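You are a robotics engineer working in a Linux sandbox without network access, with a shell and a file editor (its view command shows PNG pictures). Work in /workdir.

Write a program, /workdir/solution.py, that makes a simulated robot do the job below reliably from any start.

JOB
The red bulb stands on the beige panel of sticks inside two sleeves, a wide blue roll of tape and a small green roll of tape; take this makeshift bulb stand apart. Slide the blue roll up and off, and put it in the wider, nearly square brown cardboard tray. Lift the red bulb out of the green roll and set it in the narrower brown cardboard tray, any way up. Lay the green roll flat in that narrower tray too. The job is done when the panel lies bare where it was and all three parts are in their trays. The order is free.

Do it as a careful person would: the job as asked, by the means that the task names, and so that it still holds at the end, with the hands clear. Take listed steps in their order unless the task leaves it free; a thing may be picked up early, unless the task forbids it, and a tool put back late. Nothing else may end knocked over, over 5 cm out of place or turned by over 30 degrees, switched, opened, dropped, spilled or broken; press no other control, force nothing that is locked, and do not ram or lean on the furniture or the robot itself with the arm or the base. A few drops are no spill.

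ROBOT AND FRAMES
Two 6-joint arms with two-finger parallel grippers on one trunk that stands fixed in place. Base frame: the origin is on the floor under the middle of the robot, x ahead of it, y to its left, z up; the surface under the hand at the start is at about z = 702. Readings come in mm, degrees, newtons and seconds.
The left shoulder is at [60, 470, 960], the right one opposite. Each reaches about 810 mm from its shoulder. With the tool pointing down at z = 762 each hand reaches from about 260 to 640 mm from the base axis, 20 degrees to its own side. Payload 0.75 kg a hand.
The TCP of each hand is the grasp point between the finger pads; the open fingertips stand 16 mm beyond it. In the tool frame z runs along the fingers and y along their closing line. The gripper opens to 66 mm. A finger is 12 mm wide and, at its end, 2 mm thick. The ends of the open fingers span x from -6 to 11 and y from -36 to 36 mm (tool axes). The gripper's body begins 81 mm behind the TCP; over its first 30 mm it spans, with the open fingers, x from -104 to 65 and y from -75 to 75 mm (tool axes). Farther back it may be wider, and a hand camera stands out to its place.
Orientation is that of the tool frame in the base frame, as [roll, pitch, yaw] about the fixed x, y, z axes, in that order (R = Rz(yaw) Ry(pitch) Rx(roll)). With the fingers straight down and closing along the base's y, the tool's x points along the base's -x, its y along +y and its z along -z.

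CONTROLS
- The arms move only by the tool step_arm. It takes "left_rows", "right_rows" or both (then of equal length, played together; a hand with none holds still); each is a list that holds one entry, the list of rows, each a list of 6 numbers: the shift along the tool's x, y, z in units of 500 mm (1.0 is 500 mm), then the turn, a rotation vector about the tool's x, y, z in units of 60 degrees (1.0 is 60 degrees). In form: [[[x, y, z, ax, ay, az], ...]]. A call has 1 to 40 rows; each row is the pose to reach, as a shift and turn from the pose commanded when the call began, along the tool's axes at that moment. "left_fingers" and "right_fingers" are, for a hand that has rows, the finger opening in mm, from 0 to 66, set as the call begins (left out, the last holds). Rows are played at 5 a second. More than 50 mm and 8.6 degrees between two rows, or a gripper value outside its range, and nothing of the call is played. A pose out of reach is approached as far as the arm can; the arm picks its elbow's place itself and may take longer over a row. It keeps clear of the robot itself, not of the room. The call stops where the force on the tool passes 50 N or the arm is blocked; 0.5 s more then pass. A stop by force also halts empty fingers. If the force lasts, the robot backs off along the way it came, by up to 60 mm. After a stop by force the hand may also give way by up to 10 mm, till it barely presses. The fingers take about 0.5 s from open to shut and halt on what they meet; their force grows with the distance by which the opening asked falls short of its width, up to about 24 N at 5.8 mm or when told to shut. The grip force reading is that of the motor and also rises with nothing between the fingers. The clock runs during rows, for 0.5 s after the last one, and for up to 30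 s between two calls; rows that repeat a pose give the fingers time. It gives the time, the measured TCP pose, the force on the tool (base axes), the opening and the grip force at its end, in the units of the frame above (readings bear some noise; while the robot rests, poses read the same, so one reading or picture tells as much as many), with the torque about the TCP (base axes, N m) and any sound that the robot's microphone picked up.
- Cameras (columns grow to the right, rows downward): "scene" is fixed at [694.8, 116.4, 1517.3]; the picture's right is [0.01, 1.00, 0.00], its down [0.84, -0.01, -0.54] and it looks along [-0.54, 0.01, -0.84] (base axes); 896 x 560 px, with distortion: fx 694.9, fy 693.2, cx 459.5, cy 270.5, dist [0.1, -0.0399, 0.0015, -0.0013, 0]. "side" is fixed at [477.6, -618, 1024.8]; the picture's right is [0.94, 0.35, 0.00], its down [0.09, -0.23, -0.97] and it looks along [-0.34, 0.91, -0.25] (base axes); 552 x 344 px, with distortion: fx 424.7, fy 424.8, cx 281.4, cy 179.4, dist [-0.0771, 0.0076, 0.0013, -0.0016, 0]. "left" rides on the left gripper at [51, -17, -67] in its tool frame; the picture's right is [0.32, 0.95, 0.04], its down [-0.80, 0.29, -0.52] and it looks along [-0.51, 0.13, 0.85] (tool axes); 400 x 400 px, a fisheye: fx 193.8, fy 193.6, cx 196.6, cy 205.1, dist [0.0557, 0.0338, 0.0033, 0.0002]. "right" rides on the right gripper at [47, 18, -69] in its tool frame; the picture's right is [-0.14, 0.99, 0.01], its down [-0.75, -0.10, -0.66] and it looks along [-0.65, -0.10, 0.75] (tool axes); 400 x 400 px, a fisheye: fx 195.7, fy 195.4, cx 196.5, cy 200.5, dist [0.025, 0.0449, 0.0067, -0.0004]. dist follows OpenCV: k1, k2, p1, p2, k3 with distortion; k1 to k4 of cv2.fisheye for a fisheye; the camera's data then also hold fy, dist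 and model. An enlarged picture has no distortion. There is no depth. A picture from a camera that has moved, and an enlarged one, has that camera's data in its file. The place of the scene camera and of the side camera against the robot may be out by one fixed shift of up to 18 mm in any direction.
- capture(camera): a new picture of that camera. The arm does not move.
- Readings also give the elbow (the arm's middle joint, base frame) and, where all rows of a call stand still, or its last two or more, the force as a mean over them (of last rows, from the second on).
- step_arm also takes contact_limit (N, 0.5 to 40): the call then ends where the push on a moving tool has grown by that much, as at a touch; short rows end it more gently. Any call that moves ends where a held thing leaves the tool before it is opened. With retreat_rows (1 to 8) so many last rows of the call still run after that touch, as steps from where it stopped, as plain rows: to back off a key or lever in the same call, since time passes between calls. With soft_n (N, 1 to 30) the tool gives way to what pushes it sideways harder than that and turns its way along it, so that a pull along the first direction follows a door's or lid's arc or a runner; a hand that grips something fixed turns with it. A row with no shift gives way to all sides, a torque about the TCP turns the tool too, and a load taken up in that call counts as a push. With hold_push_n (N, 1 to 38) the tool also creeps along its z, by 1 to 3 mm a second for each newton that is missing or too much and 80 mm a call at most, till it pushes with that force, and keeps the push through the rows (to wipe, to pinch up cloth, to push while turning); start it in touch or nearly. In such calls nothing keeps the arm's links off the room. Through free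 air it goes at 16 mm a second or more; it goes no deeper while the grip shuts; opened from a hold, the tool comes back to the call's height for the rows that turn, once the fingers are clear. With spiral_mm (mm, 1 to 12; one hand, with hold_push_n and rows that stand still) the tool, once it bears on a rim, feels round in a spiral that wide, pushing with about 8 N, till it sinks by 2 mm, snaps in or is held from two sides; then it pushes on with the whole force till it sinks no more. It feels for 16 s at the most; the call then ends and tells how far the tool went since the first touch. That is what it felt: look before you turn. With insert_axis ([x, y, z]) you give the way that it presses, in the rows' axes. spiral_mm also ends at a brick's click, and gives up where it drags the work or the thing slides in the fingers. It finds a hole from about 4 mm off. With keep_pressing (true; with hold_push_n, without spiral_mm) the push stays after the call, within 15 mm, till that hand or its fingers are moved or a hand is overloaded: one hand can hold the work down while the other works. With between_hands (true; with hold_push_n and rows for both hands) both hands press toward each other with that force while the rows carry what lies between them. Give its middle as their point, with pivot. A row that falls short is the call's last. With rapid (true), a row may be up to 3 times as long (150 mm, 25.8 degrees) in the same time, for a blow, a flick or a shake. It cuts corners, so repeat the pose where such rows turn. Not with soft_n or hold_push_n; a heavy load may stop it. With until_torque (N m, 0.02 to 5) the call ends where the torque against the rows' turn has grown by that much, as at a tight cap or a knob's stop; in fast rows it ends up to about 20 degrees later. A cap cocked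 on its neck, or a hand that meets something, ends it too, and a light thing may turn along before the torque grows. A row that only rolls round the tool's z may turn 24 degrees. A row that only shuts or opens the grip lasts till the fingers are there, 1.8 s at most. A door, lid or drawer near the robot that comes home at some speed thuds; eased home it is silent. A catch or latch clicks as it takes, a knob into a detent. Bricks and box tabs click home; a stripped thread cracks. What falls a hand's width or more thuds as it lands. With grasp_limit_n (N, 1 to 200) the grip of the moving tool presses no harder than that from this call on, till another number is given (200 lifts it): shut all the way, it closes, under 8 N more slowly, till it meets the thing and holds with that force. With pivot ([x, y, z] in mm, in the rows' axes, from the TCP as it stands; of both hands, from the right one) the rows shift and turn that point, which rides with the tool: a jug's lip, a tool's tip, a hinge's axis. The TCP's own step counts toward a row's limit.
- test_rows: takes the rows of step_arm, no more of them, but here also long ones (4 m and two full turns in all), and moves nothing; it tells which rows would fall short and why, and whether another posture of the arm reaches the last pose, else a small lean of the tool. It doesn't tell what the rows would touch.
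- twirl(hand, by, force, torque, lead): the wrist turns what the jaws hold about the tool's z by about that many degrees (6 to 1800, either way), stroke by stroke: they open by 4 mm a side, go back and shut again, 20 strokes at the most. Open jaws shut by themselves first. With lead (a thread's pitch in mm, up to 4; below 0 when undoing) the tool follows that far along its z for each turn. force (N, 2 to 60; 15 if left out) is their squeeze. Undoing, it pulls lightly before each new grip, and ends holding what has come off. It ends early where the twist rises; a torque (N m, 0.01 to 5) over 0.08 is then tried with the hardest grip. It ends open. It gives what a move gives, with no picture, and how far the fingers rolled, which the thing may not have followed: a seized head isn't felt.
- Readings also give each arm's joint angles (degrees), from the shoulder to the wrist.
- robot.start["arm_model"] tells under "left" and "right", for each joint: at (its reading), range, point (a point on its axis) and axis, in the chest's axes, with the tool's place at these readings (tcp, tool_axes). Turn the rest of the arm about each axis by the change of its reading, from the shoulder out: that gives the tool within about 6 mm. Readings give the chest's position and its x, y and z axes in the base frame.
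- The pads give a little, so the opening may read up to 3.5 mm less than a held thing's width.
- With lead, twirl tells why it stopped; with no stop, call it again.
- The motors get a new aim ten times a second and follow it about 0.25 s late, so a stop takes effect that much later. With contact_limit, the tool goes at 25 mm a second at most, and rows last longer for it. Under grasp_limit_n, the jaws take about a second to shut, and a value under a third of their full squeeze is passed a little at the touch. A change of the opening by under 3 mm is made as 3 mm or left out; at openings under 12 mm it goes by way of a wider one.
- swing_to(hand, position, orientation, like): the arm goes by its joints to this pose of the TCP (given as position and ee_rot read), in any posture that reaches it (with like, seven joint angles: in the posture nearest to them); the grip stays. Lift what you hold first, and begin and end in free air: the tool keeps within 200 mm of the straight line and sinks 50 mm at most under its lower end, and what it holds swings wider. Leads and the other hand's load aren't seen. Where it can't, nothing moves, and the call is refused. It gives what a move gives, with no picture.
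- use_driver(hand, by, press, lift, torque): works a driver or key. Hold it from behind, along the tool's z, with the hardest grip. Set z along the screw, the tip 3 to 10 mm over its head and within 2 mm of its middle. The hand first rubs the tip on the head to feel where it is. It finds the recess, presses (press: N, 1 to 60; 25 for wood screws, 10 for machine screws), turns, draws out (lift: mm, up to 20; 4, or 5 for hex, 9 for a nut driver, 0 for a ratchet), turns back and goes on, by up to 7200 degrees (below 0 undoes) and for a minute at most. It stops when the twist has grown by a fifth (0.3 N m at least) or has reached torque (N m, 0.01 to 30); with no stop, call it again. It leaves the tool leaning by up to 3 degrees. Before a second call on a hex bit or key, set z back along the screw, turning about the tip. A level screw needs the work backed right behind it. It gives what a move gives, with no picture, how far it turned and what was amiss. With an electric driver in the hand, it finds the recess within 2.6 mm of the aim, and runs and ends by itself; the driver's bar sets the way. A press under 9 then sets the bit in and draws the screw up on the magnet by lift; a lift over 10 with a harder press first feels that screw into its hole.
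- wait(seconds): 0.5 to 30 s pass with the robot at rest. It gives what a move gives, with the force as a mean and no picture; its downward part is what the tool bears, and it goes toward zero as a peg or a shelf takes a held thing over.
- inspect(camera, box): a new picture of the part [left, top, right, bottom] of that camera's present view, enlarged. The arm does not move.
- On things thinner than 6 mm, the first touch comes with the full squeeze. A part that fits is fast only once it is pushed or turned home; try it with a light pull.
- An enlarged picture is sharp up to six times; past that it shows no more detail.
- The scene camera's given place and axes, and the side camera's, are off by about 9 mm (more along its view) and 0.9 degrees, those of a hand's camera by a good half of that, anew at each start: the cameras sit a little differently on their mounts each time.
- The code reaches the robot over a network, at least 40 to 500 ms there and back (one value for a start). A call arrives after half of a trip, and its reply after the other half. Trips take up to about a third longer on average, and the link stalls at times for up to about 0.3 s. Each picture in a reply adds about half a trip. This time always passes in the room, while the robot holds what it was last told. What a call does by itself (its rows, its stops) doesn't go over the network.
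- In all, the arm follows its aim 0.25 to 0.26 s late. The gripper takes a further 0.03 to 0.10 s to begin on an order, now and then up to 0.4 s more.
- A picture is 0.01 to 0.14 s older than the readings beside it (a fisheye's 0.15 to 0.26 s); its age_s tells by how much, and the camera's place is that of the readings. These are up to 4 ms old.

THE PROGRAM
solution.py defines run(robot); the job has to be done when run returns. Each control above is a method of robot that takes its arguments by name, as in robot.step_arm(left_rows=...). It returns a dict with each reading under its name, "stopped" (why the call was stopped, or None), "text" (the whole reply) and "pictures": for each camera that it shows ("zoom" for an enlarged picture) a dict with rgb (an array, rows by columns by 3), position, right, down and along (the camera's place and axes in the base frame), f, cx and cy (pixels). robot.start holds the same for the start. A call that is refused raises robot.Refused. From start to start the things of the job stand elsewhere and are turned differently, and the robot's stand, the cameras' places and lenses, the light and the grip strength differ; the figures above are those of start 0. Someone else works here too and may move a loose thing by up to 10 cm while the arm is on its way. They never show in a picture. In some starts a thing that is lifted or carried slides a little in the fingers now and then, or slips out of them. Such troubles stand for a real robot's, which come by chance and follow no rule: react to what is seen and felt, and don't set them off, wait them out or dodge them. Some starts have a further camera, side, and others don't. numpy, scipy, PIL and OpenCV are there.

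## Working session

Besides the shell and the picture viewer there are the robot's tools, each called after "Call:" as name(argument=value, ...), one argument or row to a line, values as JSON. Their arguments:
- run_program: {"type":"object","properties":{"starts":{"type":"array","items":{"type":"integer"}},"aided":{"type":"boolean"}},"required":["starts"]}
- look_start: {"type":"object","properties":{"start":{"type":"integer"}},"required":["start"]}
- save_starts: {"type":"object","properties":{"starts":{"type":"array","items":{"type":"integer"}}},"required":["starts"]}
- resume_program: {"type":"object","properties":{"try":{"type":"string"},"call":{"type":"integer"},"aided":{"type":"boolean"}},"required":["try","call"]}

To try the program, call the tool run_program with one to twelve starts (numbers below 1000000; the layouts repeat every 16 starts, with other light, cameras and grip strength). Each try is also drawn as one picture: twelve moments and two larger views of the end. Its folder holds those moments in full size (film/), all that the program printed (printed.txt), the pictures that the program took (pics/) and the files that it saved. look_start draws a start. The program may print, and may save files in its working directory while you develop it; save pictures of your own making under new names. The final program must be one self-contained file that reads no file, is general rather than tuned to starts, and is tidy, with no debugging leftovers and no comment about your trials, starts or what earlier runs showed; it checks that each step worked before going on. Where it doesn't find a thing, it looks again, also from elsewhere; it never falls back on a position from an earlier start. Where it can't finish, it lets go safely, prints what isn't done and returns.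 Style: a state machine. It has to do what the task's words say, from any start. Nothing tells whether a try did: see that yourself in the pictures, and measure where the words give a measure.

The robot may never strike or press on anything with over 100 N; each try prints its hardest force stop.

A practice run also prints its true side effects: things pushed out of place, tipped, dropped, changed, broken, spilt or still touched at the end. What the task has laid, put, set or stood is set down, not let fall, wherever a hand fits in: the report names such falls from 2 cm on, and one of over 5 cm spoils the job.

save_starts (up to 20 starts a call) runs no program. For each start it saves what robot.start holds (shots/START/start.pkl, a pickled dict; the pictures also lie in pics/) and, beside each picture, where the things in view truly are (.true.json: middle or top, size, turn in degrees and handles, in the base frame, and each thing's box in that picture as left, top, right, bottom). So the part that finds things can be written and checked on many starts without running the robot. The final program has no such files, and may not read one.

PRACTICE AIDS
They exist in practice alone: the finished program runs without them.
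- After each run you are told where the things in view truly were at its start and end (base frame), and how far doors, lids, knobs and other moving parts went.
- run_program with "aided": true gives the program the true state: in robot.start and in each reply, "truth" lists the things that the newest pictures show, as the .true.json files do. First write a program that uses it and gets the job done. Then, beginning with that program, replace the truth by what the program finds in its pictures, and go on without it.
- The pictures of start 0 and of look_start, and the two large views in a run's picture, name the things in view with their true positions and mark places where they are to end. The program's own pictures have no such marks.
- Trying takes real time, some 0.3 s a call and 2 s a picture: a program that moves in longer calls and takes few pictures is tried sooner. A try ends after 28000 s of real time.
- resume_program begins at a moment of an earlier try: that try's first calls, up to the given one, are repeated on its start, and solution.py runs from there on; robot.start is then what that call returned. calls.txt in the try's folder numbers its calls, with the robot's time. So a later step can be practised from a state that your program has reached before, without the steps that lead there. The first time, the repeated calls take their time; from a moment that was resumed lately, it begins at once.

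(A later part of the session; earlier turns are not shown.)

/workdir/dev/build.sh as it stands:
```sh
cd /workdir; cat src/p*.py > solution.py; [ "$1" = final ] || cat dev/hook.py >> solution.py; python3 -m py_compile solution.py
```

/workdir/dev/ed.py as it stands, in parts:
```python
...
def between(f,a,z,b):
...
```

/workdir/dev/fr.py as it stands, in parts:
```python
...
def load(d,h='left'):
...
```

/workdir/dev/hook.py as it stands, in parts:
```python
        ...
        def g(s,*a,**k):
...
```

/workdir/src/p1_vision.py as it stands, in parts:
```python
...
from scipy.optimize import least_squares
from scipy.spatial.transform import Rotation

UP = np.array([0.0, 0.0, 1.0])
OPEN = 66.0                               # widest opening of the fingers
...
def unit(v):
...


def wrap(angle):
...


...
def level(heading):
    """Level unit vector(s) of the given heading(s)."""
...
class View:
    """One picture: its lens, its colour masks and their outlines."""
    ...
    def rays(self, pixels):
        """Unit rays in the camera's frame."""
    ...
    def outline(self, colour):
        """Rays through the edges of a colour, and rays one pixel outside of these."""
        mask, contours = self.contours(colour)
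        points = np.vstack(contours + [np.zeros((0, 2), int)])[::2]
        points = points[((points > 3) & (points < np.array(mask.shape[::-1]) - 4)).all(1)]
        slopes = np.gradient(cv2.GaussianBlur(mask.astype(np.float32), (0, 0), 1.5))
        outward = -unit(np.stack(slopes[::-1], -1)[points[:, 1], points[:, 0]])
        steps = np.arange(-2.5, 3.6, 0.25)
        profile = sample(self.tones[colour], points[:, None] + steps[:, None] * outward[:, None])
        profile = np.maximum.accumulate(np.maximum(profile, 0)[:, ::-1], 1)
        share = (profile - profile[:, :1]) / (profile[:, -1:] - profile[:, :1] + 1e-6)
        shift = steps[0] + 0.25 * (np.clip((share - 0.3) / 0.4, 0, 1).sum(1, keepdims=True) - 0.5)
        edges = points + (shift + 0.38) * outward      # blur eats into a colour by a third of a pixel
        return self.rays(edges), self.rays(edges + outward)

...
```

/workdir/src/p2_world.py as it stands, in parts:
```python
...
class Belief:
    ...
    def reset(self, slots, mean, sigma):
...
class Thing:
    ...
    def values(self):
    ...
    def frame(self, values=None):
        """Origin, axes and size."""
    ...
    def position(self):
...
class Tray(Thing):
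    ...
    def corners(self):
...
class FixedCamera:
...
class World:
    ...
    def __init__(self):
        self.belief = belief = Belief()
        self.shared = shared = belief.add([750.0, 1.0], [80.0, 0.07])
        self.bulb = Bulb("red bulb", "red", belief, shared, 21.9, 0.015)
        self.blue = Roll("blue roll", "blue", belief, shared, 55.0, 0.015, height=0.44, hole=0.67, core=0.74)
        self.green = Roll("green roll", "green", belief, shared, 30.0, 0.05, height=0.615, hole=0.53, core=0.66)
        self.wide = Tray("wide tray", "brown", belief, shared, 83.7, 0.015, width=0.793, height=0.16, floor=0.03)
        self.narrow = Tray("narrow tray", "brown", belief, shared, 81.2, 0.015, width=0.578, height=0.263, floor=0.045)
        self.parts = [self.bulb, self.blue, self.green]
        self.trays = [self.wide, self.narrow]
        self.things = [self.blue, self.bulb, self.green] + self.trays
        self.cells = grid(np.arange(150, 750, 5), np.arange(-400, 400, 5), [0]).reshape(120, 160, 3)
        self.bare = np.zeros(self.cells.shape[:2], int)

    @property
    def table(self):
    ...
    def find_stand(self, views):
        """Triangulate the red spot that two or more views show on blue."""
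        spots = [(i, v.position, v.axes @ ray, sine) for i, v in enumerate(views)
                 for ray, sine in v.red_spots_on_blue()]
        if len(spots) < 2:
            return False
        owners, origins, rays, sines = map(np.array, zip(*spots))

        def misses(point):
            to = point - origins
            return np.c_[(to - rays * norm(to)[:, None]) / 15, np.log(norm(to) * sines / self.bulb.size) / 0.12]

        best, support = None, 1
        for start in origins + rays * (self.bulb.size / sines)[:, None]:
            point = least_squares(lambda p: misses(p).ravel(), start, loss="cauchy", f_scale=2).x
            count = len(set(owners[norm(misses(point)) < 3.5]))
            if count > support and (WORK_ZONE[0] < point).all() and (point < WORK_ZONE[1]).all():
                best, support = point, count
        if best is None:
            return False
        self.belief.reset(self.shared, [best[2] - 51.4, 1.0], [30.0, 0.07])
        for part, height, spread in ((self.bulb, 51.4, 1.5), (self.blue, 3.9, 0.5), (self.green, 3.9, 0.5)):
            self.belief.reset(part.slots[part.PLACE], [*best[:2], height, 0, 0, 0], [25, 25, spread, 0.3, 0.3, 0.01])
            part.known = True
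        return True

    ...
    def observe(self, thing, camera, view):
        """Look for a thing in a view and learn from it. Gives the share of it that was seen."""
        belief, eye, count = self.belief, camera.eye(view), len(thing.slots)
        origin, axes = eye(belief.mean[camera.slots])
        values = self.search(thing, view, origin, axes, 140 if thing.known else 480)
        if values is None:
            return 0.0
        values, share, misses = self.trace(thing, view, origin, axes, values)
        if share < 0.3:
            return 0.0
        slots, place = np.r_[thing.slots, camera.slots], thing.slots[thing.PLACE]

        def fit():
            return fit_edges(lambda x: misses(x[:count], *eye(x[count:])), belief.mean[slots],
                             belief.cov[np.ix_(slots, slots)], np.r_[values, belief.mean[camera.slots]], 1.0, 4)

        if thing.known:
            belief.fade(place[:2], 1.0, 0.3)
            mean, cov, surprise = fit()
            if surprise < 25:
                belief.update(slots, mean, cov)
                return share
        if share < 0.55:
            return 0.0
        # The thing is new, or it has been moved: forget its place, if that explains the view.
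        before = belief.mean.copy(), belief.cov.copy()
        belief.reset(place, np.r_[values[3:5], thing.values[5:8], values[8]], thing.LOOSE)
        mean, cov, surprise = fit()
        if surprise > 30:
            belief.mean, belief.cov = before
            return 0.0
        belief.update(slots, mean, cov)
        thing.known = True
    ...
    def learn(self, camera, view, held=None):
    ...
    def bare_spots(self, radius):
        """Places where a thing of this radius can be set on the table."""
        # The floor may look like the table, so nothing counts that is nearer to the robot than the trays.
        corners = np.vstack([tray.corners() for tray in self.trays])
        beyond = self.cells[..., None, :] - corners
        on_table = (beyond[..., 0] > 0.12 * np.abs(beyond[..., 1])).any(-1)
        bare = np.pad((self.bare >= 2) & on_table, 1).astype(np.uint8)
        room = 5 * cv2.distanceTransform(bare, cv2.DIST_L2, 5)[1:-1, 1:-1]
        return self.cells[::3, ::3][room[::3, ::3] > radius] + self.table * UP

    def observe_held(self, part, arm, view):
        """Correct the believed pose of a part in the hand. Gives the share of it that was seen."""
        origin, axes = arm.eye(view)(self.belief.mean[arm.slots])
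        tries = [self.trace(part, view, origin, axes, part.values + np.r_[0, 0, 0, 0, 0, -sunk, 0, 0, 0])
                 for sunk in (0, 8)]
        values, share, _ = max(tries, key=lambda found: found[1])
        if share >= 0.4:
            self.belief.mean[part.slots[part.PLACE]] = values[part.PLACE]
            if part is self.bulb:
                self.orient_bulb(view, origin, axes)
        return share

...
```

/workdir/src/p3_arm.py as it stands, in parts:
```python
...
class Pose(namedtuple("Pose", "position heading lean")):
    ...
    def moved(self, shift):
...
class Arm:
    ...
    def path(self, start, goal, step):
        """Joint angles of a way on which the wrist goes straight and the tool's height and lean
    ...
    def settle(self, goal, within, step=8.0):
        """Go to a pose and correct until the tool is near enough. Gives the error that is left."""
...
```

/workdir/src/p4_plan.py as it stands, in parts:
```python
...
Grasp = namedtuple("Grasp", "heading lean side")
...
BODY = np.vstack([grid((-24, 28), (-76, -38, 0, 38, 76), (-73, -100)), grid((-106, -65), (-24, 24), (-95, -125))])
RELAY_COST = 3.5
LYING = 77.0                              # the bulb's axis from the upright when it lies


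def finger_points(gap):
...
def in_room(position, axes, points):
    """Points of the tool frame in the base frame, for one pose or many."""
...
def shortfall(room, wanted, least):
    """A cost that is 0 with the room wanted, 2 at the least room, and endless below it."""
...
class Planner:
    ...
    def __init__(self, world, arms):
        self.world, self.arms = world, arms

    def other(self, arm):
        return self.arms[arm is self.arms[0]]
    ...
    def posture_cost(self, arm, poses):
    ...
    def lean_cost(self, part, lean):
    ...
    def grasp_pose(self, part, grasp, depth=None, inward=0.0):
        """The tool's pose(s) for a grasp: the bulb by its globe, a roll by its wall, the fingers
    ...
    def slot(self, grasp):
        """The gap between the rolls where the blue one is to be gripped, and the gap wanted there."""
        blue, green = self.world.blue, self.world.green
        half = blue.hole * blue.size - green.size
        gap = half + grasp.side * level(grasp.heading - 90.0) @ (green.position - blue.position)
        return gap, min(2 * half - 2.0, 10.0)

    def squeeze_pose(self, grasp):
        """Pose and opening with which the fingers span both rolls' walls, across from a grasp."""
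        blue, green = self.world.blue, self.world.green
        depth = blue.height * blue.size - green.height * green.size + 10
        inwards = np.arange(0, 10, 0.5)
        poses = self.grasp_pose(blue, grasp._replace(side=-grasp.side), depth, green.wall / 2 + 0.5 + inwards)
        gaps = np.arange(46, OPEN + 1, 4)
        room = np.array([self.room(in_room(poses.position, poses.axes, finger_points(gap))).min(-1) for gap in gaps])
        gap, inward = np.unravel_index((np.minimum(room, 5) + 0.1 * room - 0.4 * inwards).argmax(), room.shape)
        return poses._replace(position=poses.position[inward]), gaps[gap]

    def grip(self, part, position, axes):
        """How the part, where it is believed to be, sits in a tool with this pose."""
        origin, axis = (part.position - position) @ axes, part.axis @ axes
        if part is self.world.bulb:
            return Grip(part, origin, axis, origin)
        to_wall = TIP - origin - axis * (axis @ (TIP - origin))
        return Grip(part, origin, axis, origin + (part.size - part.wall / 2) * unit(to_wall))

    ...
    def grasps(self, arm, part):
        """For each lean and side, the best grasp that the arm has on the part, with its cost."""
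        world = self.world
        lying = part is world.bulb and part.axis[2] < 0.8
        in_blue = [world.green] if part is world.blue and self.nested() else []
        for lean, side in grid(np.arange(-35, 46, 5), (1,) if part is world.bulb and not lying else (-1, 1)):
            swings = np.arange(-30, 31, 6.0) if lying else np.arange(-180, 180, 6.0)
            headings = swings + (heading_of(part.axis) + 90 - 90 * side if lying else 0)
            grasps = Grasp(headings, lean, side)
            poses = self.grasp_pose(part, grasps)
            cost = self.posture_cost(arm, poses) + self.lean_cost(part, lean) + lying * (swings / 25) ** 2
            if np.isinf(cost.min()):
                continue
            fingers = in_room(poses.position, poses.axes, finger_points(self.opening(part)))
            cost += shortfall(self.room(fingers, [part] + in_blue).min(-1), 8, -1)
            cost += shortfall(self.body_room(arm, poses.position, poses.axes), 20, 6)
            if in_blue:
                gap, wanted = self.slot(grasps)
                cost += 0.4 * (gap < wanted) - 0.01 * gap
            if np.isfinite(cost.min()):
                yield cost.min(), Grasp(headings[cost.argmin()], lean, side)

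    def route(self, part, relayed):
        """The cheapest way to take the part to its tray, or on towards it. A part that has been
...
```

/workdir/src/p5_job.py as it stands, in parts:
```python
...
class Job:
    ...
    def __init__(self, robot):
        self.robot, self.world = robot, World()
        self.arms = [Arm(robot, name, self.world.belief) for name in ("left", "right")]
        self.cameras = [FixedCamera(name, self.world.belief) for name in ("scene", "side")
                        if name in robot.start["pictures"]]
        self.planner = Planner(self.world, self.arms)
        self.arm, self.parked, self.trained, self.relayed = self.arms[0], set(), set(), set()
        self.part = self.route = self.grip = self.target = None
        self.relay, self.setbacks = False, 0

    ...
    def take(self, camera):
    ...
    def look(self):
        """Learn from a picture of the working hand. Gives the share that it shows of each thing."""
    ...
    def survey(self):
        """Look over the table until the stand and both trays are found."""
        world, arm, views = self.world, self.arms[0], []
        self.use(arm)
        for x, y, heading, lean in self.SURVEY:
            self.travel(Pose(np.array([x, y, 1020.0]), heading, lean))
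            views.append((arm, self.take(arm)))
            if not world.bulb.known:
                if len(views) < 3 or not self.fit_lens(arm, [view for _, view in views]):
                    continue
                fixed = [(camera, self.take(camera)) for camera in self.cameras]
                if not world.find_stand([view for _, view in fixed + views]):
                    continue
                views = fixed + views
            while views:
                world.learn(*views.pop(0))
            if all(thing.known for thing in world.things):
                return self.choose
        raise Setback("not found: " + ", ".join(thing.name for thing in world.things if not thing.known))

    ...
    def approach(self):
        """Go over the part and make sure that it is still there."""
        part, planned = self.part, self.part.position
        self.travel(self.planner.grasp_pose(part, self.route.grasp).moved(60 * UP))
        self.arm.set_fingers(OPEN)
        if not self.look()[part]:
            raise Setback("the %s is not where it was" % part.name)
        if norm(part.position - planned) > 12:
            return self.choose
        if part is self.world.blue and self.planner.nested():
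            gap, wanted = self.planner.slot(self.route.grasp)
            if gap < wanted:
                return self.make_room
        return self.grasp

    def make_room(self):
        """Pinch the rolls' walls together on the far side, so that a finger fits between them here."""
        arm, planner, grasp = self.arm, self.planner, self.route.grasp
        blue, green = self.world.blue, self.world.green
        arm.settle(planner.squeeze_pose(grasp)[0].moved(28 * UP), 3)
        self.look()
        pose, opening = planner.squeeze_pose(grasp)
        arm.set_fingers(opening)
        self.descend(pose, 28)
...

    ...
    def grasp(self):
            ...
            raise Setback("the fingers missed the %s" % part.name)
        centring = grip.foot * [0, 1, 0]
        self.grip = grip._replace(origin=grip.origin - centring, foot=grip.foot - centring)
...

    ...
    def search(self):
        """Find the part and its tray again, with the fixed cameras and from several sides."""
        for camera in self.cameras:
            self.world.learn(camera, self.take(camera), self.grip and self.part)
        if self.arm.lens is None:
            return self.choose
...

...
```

```bash
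cd /workdir && python3 dev/ev.py 011; grep -v "^  see" runs/011_start4/log.txt | sed -n '5,85p' | cut -c1-150; grep "^  see" runs/011_start4/log.txt | sed -n '1,16p' | cut -c1-200
```

```text
011_start4 250 blue(-213,-62) z4 t0 green(-261,58) z4 t0 bulb(45,-5) z-17 t77 panel [0. 0. 0.] 160:set_down:narrow[ 3 -3  0]
# choose call 9 cpu 2
  route red bulb (1.28, 'right', array([36., 45.,  1.]), False)
# train call 10 cpu 3
    fingers [66.] 66.1 0.0
    travel 12 [418.7 -59.5 994.6] [-188.9    0. ] err [-1.5  0.7 -3.3] q [ 49.  43.  36.   0. 100.  57.]
    travel 14 [411.5 -20.3 934.6] [-108.9    0. ] err [-0.5 -0.1 -2.7] q [ 52.  52.  31.  -0.  97. -19.]
    travel 16 [444.2   6.6 954.6] [ 1.1 25. ] err [-0.7 -0.2 -3.7] q [  58.   48.   39.  -21.   80. -122.]
# choose call 17 cpu 4
  route red bulb (1.39, 'right', array([60., 45.,  1.]), False)
# approach call 17 cpu 5
    travel 19 [495.6  70.8 924.9] [60. 45.] err [-2.3 -0.8 -5.5] q [ 50.  48.  52.  10.  38. 156.]
    fingers [66.] 66.1 0.1
# grasp call 21 cpu 6
    go 22 h 88.5 err [-0.8  0.4 -1.5] F [3.4, 5.3, 6.5] gap 66.1
    fingers [66.] 66.1 0.0
    go 25 h 72.4 err [-0.4  0.1 -1. ] F [3.7, 2.2, 5.2] gap 66.1
    go 27 h 67.3 err [-0.8 -0.2 -0.9] F [5.6, 4.0, 5.7] gap 66.1
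    go 28 h 62.4 err [-0.8 -0.4 -3.3] F [4.8, 6.3, 5.9] gap 66.1
    go 29 h 58.2 err [-0.9 -0.9 -2.5] F [-2.4, -1.8, 4.5] gap 66.1
    fingers [ 0 14] 44.4 11.8
# lift call 30 cpu 6
    go 31 h 67.4 err [-1.6 -1.  -6.2] F [-1.7, -1.8, -9.6] gap 44.4
    go 32 h 93.4 err [ 0.3 -1.1 -4.1] F [-2.0, -2.2, -9.4] gap 44.4
  held 1.0 e[ 4.9  1.1 -3.5] t0/0 grip [6.  0.  5.1] -> [ 5.2 -1.7  6.5] tilt 0
# carry call 33 cpu 6
    travel 34 [ 331.  -181.4  883.3] [131.6 -30. ] err [-0.3  1.   0.2] q [ 62.  21. 101. -33.  72. 117.]
  target False [ 331.  -181.4  843.3] [131.6 -30. ]
# set_down call 34 cpu 6
  held 0.9 e[ 2.5 -1.2 -2.3] t74/74 grip [ 5.2 -1.7  6.5] -> [ 6.  -0.7  5.3] tilt 74
    go 36 h 64.6 err [-0.5  1.  -0.6] F [1.4, 2.7, 6.0] gap 44.4
  held 0.9 e[ 3.4 -1.2 -2.2] t75/74 grip [ 6.  -0.7  5.3] -> [ 5.5 -0.8  5.1] tilt 75
    go 38 h 49.7 err [-1.2  1.1 -0.8] F [0.9, 3.4, 5.7] gap 44.4
    go 39 h 39.1 err [-0.   0.4 -0.7] F [1.2, 4.1, 5.6] gap 44.4
    go 40 h 33.6 err [-0.3  0.5  1.7] F [-0.4, -0.5, 8.9] gap 44.4
# release call 40 cpu 7
    fingers [55.4] 55.4 0.0
    go 42 h 44.4 err [-0.8  0.7  0.1] F [-0.6, -2.8, -10.0] gap 55.4
    go 43 h 87.4 err [-0.1  0.5  0.9] F [-1.3, -1.6, -11.2] gap 55.4
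# check call 43 cpu 7
    fingers [66.] 66.1 0.1
    travel 46 [ 345.1 -198.1  933. ] [-228.2    0. ] err [ 0.4 -0.   1.4] q [ 45.  11. 100.  -3.  69.  86.]
# choose call 47 cpu 7
  route blue roll (2.17, 'right', array([24., 30., -1.]), False)
# approach call 47 cpu 7
    travel 49 [511.6  26.7 892.4] [24. 30.] err [-1.9  0.6 -0.8] q [  53.   56.   35.  -18.   63. -153.]
    fingers [66.] 66.1 0.1
# make_room call 51 cpu 8
Setback: the right arm finds no way
# recover call 51 cpu 8
    fingers [66.] 66.1 0.0
    go 54 h 94.7 err [-1.6  1.2 -2.3] F [-19.4, -28.5, -3.8] gap 66.1
# search call 54 cpu 8
    fingers [66.] 66.1 0.1
    travel 58 [540.9 -96.3 967. ] [-2.3 22.5] err [-2.7 -0.  -1.6] q [  45.   45.   40.  -20.   80. -139.]
    travel 60 [445.2   9.1 967.5] [11.2 25. ] err [-0.2  0.1 -1.7] q [  59.   46.   39.  -22.   78. -138.]
# choose call 61 cpu 8
  route blue roll (2.18, 'right', array([24., 30., -1.]), False)
# approach call 61 cpu 9
    travel 62 [510.9  26.  892.2] [24. 30.] err [-0.8  1.5 -1.7] q [  54.   57.   34.  -19.   63. -153.]
    fingers [66.] 66.1 0.1
# make_room call 64 cpu 9
Setback: the right arm finds no way
# recover call 64 cpu 9
    fingers [66.] 66.1 0.0
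    go 67 h 92.8 err [0.8 0.4 4.2] F [-17.6, -25.9, -4.0] gap 66.1
# search call 67 cpu 9
    fingers [66.] 66.1 0.0
    travel 71 [540.6 -96.3 967.4] [-2.3 22.5] err [ 0.3 -0.1 -3.8] q [  45.   46.   39.  -20.   80. -139.]
    travel 73 [445.2   8.8 967.6] [11. 25.] err [ 0.6  1.1 -1.2] q [  59.   47.   38.  -22.   79. -138.]
# choose call 74 cpu 10
  route blue roll (2.17, 'right', array([24., 30., -1.]), False)
# approach call 74 cpu 10
    travel 75 [510.7  25.6 892.3] [24. 30.] err [-0.3 -1.1 -0.5] q [  53.   56.   36.  -19.   62. -153.]
    fingers [66.] 66.1 0.1
# make_room call 77 cpu 10
Setback: the right arm finds no way
# recover call 77 cpu 10
    fingers [66.] 66.1 0.0
    go 80 h 94.4 err [ 0.1 -0.2 -2.1] F [-14.9, -20.1, -5.0] gap 66.1
# search call 80 cpu 10
    fingers [66.] 66.1 0.1
  see 9 scene bl 1.0 e[8.2 6.8 5.3] t0/0 re 1.0 e[8.1 6.4 4.8] t0/0 gr 0.5 e[8.7 7.5 5.5] t0/0 wi 1.0 e[7.8 6.9 5.2] t0/0 na 1.0 e[7.7 8.6 4.4] t0/0
  see 9 side bl 0.7 e[ 5.8 -0.4 -9.8] t0/0 re 0.7 e[ 13.3  84.1 -20.5] t0/0 wi 1.0 e[ 10.3  44.  -10. ] t0/0 na 0.7 e[ -6.7  20.5 -10.7] t0/0
  see 9 left bl 0.6 e[  3.1  -0.5 -10.9] t0/0 re 0.6 e[  6.1  -7.3 -18.2] t0/0
  see 9 left bl 0.9 e[ 5.2 -2.5 -5.9] t0/0 re 0.9 e[ 4.7 -2.9 -5.6] t0/0 gr 0.6 e[ 4.8 -2.7 -6.2] t0/0 wi 0.5 e[ 9.4 42.5 -6.3] t0/0
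  see 9 left bl 0.8 e[ 3.9 -3.8 -4.6] t0/0 re 1.0 e[ 3.5 -4.2 -4.5] t0/0 gr 0.7 e[ 3.6 -4.  -4.9] t0/0 wi 0.8 e[ 3.2 -7.4 -5. ] t0/0 na 0.8 e[ 1.  -4.6 -5.8] t1/0
  see 17 right bl 0.8 e[ 5.4 -1.  -2.8] t0/0 re 1.0 e[ 4.7 -1.5 -2.6] t0/0 gr 0.7 e[ 5.1 -1.6 -3.1] t0/0 wi 1.0 e[ 5.9 -3.5 -3. ] t0/0 na 1.0 e[ 3.2 -2.1 -3.6] t0/0
  see 17 right bl 0.8 e[ 5.5 -0.5 -3.1] t0/0 re 1.0 e[ 5.2 -0.9 -2.9] t0/0 gr 0.7 e[ 5.3 -1.  -3.3] t0/0 wi 0.8 e[ 6.2 -2.9 -3.2] t0/0 na 0.6 e[ 3.6 -1.  -3.7] t0/0
  see 17 right bl 0.9 e[ 5.1  0.2 -3.2] t0/0 re 1.0 e[ 4.8 -0.5 -3. ] t0/0 gr 0.6 e[ 5.3 -0.2 -3.6] t0/0 wi 1.0 e[ 4.3 -2.4 -3. ] t0/0 na 0.5 e[ 2.7 -1.  -3.7] t0/0
  see 21 right bl 1.0 e[ 5.5  0.3 -2.7] t0/0 re 1.0 e[ 5.2 -0.3 -2.6] t0/0 gr 0.5 e[ 5.4 -0.2 -3. ] t0/0
  see 23 right bl 0.9 e[ 5.5  0.2 -2.5] t0/0 re 1.0 e[ 5.1 -0.1 -2.5] t0/0 gr 0.5 e[ 5.5 -0.1 -2.9] t0/0
  see 26 right bl 0.9 e[ 5.4  0.2 -2.2] t0/0 re 1.0 e[ 5.   0.1 -2.3] t0/0 gr 0.4 e[ 5.3 -0.2 -2.6] t0/0
  see 33 right bl 0.6 e[ 5.7  0.  -2.2] t0/0
  see 35 right na 0.7 e[ 2.9 -0.3 -2.8] t0/0
  see 37 right wi 0.6 e[-2.  10.2 -2.3] t1/0 na 0.7 e[ 3.3 -0.5 -2.6] t0/0
  see 45 right re 1.0 e[ 2.2 -0.4 -1.9] t74/77 wi 0.5 e[-7.9 13.8 -0.5] t2/0 na 0.9 e[ 3.7 -0.7 -2.4] t0/0
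  see 47 right re 1.0 e[3.1 0.6 0.5] t84/77 wi 0.6 e[ 2.7 -4.4 -0.6] t2/0 na 1.0 e[ 3.4 -0.9 -2.6] t0/0
```

```bash
cd /workdir && cat > dev/pic.py <<'E'
import pickle,sys,cv2,numpy as np
s,rec=pickle.load(open('runs/%s/rec.pkl'%sys.argv[1],'rb')); ims=[]
for n in sys.argv[2:]:
    p=list(rec[int(n)-1][2]['pictures'].values())[0]; im=np.ascontiguousarray(np.asarray(p['rgb'],np.uint8)[...,::-1]); im=cv2.resize(im,None,fx=400/im.shape[0],fy=400/im.shape[0]); cv2.putText(im,n,(5,15),0,.5,(0,255,255)); ims.append(im)
cv2.imwrite('pics/p.png',np.hstack(ims))
E
python3 dev/pic.py 011_start4 9 37 45
```

```text
(no output)
```

View /workdir/pics/p.png

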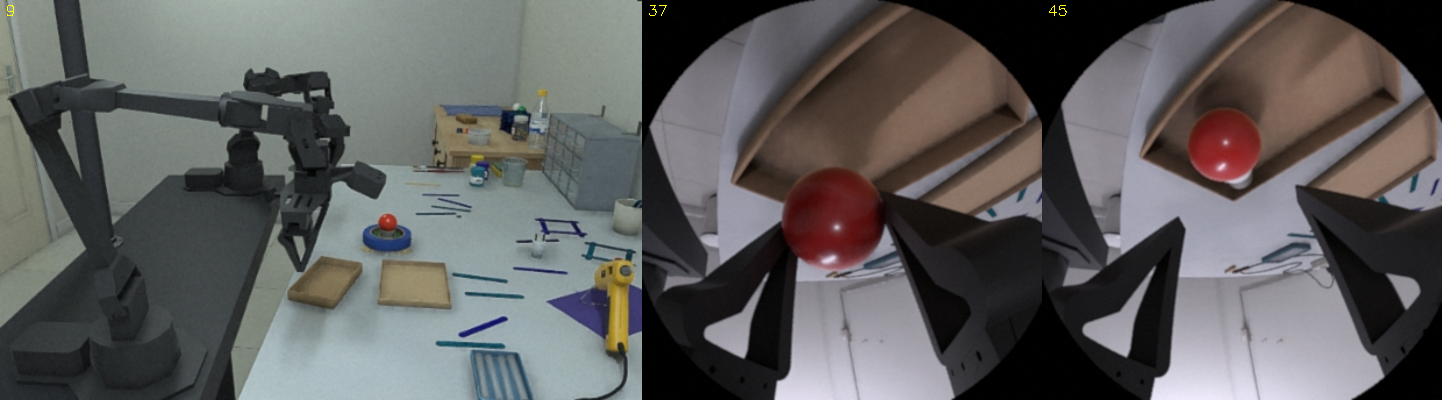

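```bash
cd /workdir && python3 - <<'E'
import pickle,numpy as np
for s in range(0,48,5):
    d=pickle.load(open(f'shots/{s}/start.pkl','rb')); o=''
    for h in('left','right'):
        p=d['pictures'][h]; g=np.asarray(p['rgb']).max(2); y,x=np.mgrid[:g.shape[0],:g.shape[1]]; r=np.hypot(x-p['cx'],y-p['cy']); r2=np.hypot(x-199.5,y-199.5)
        o+=' %s f %.0f rmax %.1f %.1f'%(g.shape,p['f'],r[g>50].max(),r2[g>50].max())
    p=d['pictures']['scene']; print(s,o,p['position'],np.shape(p['rgb']))
E
```

```text
0  (400, 400) f 194 rmax 246.7 252.6 (400, 400) f 196 rmax 244.8 245.9 [ 694.8  116.4 1517.3] (560, 896, 3)
5  (400, 400) f 192 rmax 240.6 244.0 (400, 400) f 179 rmax 228.0 233.7 [ 817.8 -345.  1300.9] (560, 896, 3)
10  (400, 400) f 172 rmax 219.5 225.9 (400, 400) f 198 rmax 244.0 251.7 [ 584.3 -403.2 1537.4] (560, 896, 3)
15  (400, 400) f 184 rmax 227.0 230.8 (400, 400) f 198 rmax 238.2 232.7 [ 586.4 -296.9 1522.3] (560, 896, 3)
20  (400, 400) f 191 rmax 222.6 227.7 (400, 400) f 199 rmax 245.4 254.4 [ 762.4  331.8 1544.6] (560, 896, 3)
25  (400, 400) f 192 rmax 244.1 246.7 (400, 400) f 183 rmax 237.8 241.0 [-162.   435.8 1527.1] (560, 896, 3)
30  (400, 400) f 179 rmax 221.4 224.7 (400, 400) f 193 rmax 234.1 240.7 [ -54.1 -447.9 1310.8] (560, 896, 3)
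35  (400, 400) f 194 rmax 241.4 241.7 (400, 400) f 193 rmax 236.4 237.3 [-112.5 -382.8 1416.7] (560, 896, 3)
40  (400, 400) f 183 rmax 224.4 227.6 (400, 400) f 180 rmax 224.0 225.1 [ 768.    12.9 1555.8] (560, 896, 3)
45  (400, 400) f 175 rmax 223.2 235.7 (400, 400) f 174 rmax 220.7 222.1 [ 862.9 -357.4 1414.7] (560, 896, 3)
```

```bash
cd /workdir && python3 - <<'E'
import sys,re; sys.path.insert(0,'dev'); from ed import *
sub(1,"""        slopes = np.gradient(""","""        points = points[self.rays(points)[:, 2] > 0.52]     # beyond that a fisheye's picture ends
        slopes = np.gradient(""")
sub(2,"""        values = self.search(thing, view, origin, axes, 140 if thing.known else 480)
        if values is None:
            return 0.0
""","""        values = self.search(thing, view, origin, axes, 140 if thing.known else 480)
        steepness = 0.0 if values is None else unit(origin - thing.frame(values)[0])[2]
        if steepness < 0.45:
            return 0.0
""")
sub(2,"""        if share < 0.55:
            return 0.0
        # The thing""","""        if share < (0.55 if steepness > 0.7 else 0.7):
            return 0.0
        # The thing""")
between(2,"        # The floor may look like","    def observe_held",'''        room = 5 * cv2.distanceTransform(np.pad(self.bare >= 2, 1).astype(np.uint8), cv2.DIST_L2, 5)[1:-1, 1:-1]
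        spots = self.cells[::2, ::2][room[::2, ::2] > radius] + self.table * UP
        # The floor may look like the table, so only what lies between the things counts.
        borne = np.vstack([tray.corners() for tray in self.trays] + [self.stand + 45 * level(np.arange(0, 360, 30))])
        faces = ConvexHull(borne[:, :2]).equations
        return spots[(spots[:, :2] @ faces[:, :2].T + faces[:, 2] < 0).all(1)]

''')
sub(1,"from scipy.spatial.transform","from scipy.spatial import ConvexHull\nfrom scipy.spatial.transform")
sub(2,"        self.bare = np.zeros(self.cells.shape[:2], int)\n","        self.bare = np.zeros(self.cells.shape[:2], int)\n        self.stand = None\n")
sub(2,"        self.belief.reset(self.shared, [best[2]","        self.stand = best\n        self.belief.reset(self.shared, [best[2]")
between(4,"    def squeeze_pose(self","    def grip(self",'''    def pinch(self, arm, grasp):
        """Cost and lean of pinching the two rolls' walls together, across from the given grasp(s)."""
        blue, leans = self.world.blue, np.arange(-35, 41, 5.0)
        costs = np.array([self.lean_cost(blue, lean) / 2 + self.posture_cost(
            arm, self.grasp_pose(blue, Grasp(grasp.heading, lean, -grasp.side), 16.0, 8.0)) for lean in leans])
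        return costs.min(0), leans[costs.argmin(0)]

    def pinch_pose(self, grasp):
        """Pose and opening with which the fingers span the walls of both rolls."""
        blue, green = self.world.blue, self.world.green
        depth = blue.height * blue.size - green.height * green.size + 10
        inwards, gaps = np.arange(0, 10, 0.5), np.arange(46, OPEN + 1, 4)
        poses = self.grasp_pose(blue, grasp, depth, green.wall / 2 + 0.5 + inwards)
        room = np.array([self.room(in_room(poses.position, poses.axes, finger_points(gap))).min(-1) for gap in gaps])
        gap, inward = np.unravel_index((np.minimum(room, 5) + 0.1 * room - 0.4 * inwards).argmax(), room.shape)
        return poses._replace(position=poses.position[inward]), gaps[gap]

''')
sub(4,"""                cost += 0.4 * (gap < wanted) - 0.01 * gap
""","""                narrow = np.minimum(self.pinch(arm, grasps)[0] / 3, shortfall(gap, wanted, LEAST_GAP))
                cost += np.where(gap < wanted, 0.3 + narrow, -0.01 * gap)
            for failed in self.failed:
                if failed.arm is arm and failed.grasp.side == side:
                    cost += 1.0 * (np.abs(wrap(headings - failed.grasp.heading)) < 25)
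""")
sub(4,"return gap, min(2 * half - 2.0, 10.0)","return gap, np.clip(2 * half - 2.0, LEAST_GAP + 1, 10.0)")
sub(4,"RELAY_COST = 3.5\n","RELAY_COST = 3.5\nLEAST_GAP = 5.0                           # a fingertip is not put into a narrower gap\n")
sub(4,"        self.world, self.arms = world, arms\n","        self.world, self.arms = world, arms\n        self.failed = []                  # routes on which the present part could not be gripped\n")
sub(5,"""        self.cameras = [FixedCamera(name, self.world.belief) for name in ("scene", "side")
                        if name in robot.start["pictures"]]
""","""        self.scene = FixedCamera("scene", self.world.belief)
""")
sub(5,"fixed = [(camera, self.take(camera)) for camera in self.cameras]","fixed = [(self.scene, View(self.robot.start[\"pictures\"][\"scene\"]))]")
sub(5,"""        for camera in self.cameras:
            self.world.learn(camera, self.take(camera), self.grip and self.part)
""","""        self.world.learn(self.scene, self.take(self.scene), self.grip and self.part)
""")
sub(5,"""            if gap < wanted:
                return self.make_room
""","""            if gap < wanted and np.isfinite(self.planner.pinch(self.arm, self.route.grasp)[0]):
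                return self.make_room
            if gap < LEAST_GAP:
                return self.choose
""")
sub(5,"""        arm.settle(planner.squeeze_pose(grasp)[0].moved(28 * UP), 3)
        self.look()
        pose, opening = planner.squeeze_pose(grasp)
""","""        pinch = Grasp(grasp.heading, planner.pinch(arm, grasp)[1], -grasp.side)
        arm.settle(planner.pinch_pose(pinch)[0].moved(32 * UP), 3)
        self.look()
        pose, opening = planner.pinch_pose(pinch)
""")
sub(5,"""        part, planned = self.part, self.part.position
""","""        part, planned = self.part, self.part.position
        self.planner.failed.append(self.route)
""")
sub(5,"""        centring = grip.foot""","""        planner.failed.clear()
        centring = grip.foot""")
E
sh dev/build.sh
```

```text
(no output)
```

Call:
run_program(
  starts=[4],
  aided=true,
)

```text
start 4: the program ran to its end; ended at 300 s after 144 calls; force stops 0; side effects: none; picture: runs/012_start4/film.png
truly, at the start (base frame, mm): masking tape middle [494.0, 77.0, 827.0], turned -91.0 degrees; stick tray middle [534.0, -142.0, 817.0], turned -96.0 degrees; red night bulb middle [494.0, 77.0, 852.0], turned -76.0 degrees; bulb tray top [349.0, -146.0, 814.0], turned -111.0 degrees; insulating tape middle [494.0, 77.0, 824.0], turned -90.0 degrees; bulb tray middle [349.0, -146.0, 822.0], turned -111.0 degrees; stick panel middle [494.0, 77.0, 812.0], turned -96.0 degrees; popsicle stick middle [607.0, -359.0, 811.0], turned -4.0 degrees; popsicle stick middle [645.0, -301.0, 811.0], turned 31.0 degrees; hot glue stick middle [603.0, -455.0, 820.0], turned -97.0 degrees; popsicle stick middle [653.0, 289.0, 811.0], turned 3.0 degrees; popsicle stick middle [695.0,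 -184.0, 811.0], turned 173.0 degrees; popsicle stick middle [683.0, -108.0, 811.0], turned 164.0 degrees; hot glue stick middle [621.0, -459.0, 820.0], turned -95.0 degrees
truly, at the end (base frame, mm): masking tape middle [534.0, -156.0, 828.0], turned -146.0 degrees; stick tray middle [536.0, -143.0, 817.0], turned -96.0 degrees; red night bulb middle [334.0, -190.0, 835.0], turned 28.0 degrees; bulb tray top [350.0, -146.0, 814.0], turned -110.0 degrees; insulating tape middle [355.0, -106.0, 825.0], turned -76.0 degrees; hot glue stick middle [603.0, -455.0, 820.0], turned -97.0 degrees; wooden peg middle [536.0, -628.0, 815.0], turned -84.0 degrees; beige peg jaw middle [544.0, -624.0, 815.0], turned to -0.0 degrees (shut 0.0, open 19.0); bulb tray middle [350.0, -146.0, 822.0], turned -110.0 degrees; hot glue stick middle [621.0, -459.0, 820.0], turned -95.0 degrees; popsicle stick middle [607.0, -359.0, 811.0], turned -4.0 degrees; refill tray middle [631.0, -460.0, 819.0], turned -96.0 degrees; hot glue stick middle [639.0, -463.0, 820.0], turned -97.0 degrees; hot glue stick middle [657.0, -460.0, 820.0], turned -95.0 degrees; wooden peg middle [582.0, -642.0, 815.0], turned -104.0 degrees; brown peg jaw middle [592.0, -642.0, 815.0], turned to -0.0 degrees (shut 0.0, open 19.0)
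truly, parts that move: beige peg jaw turns from 0 (shut) to 19 (open) degrees: -0 at the start, -0 to -0 on the way, -0 at the end; brown peg jaw turns from 0 (shut) to 19 (open) degrees: -0 at the start, -0 to -0 on the way, -0 at the end
Done: the panel is bare and all three parts lie in their trays.
```

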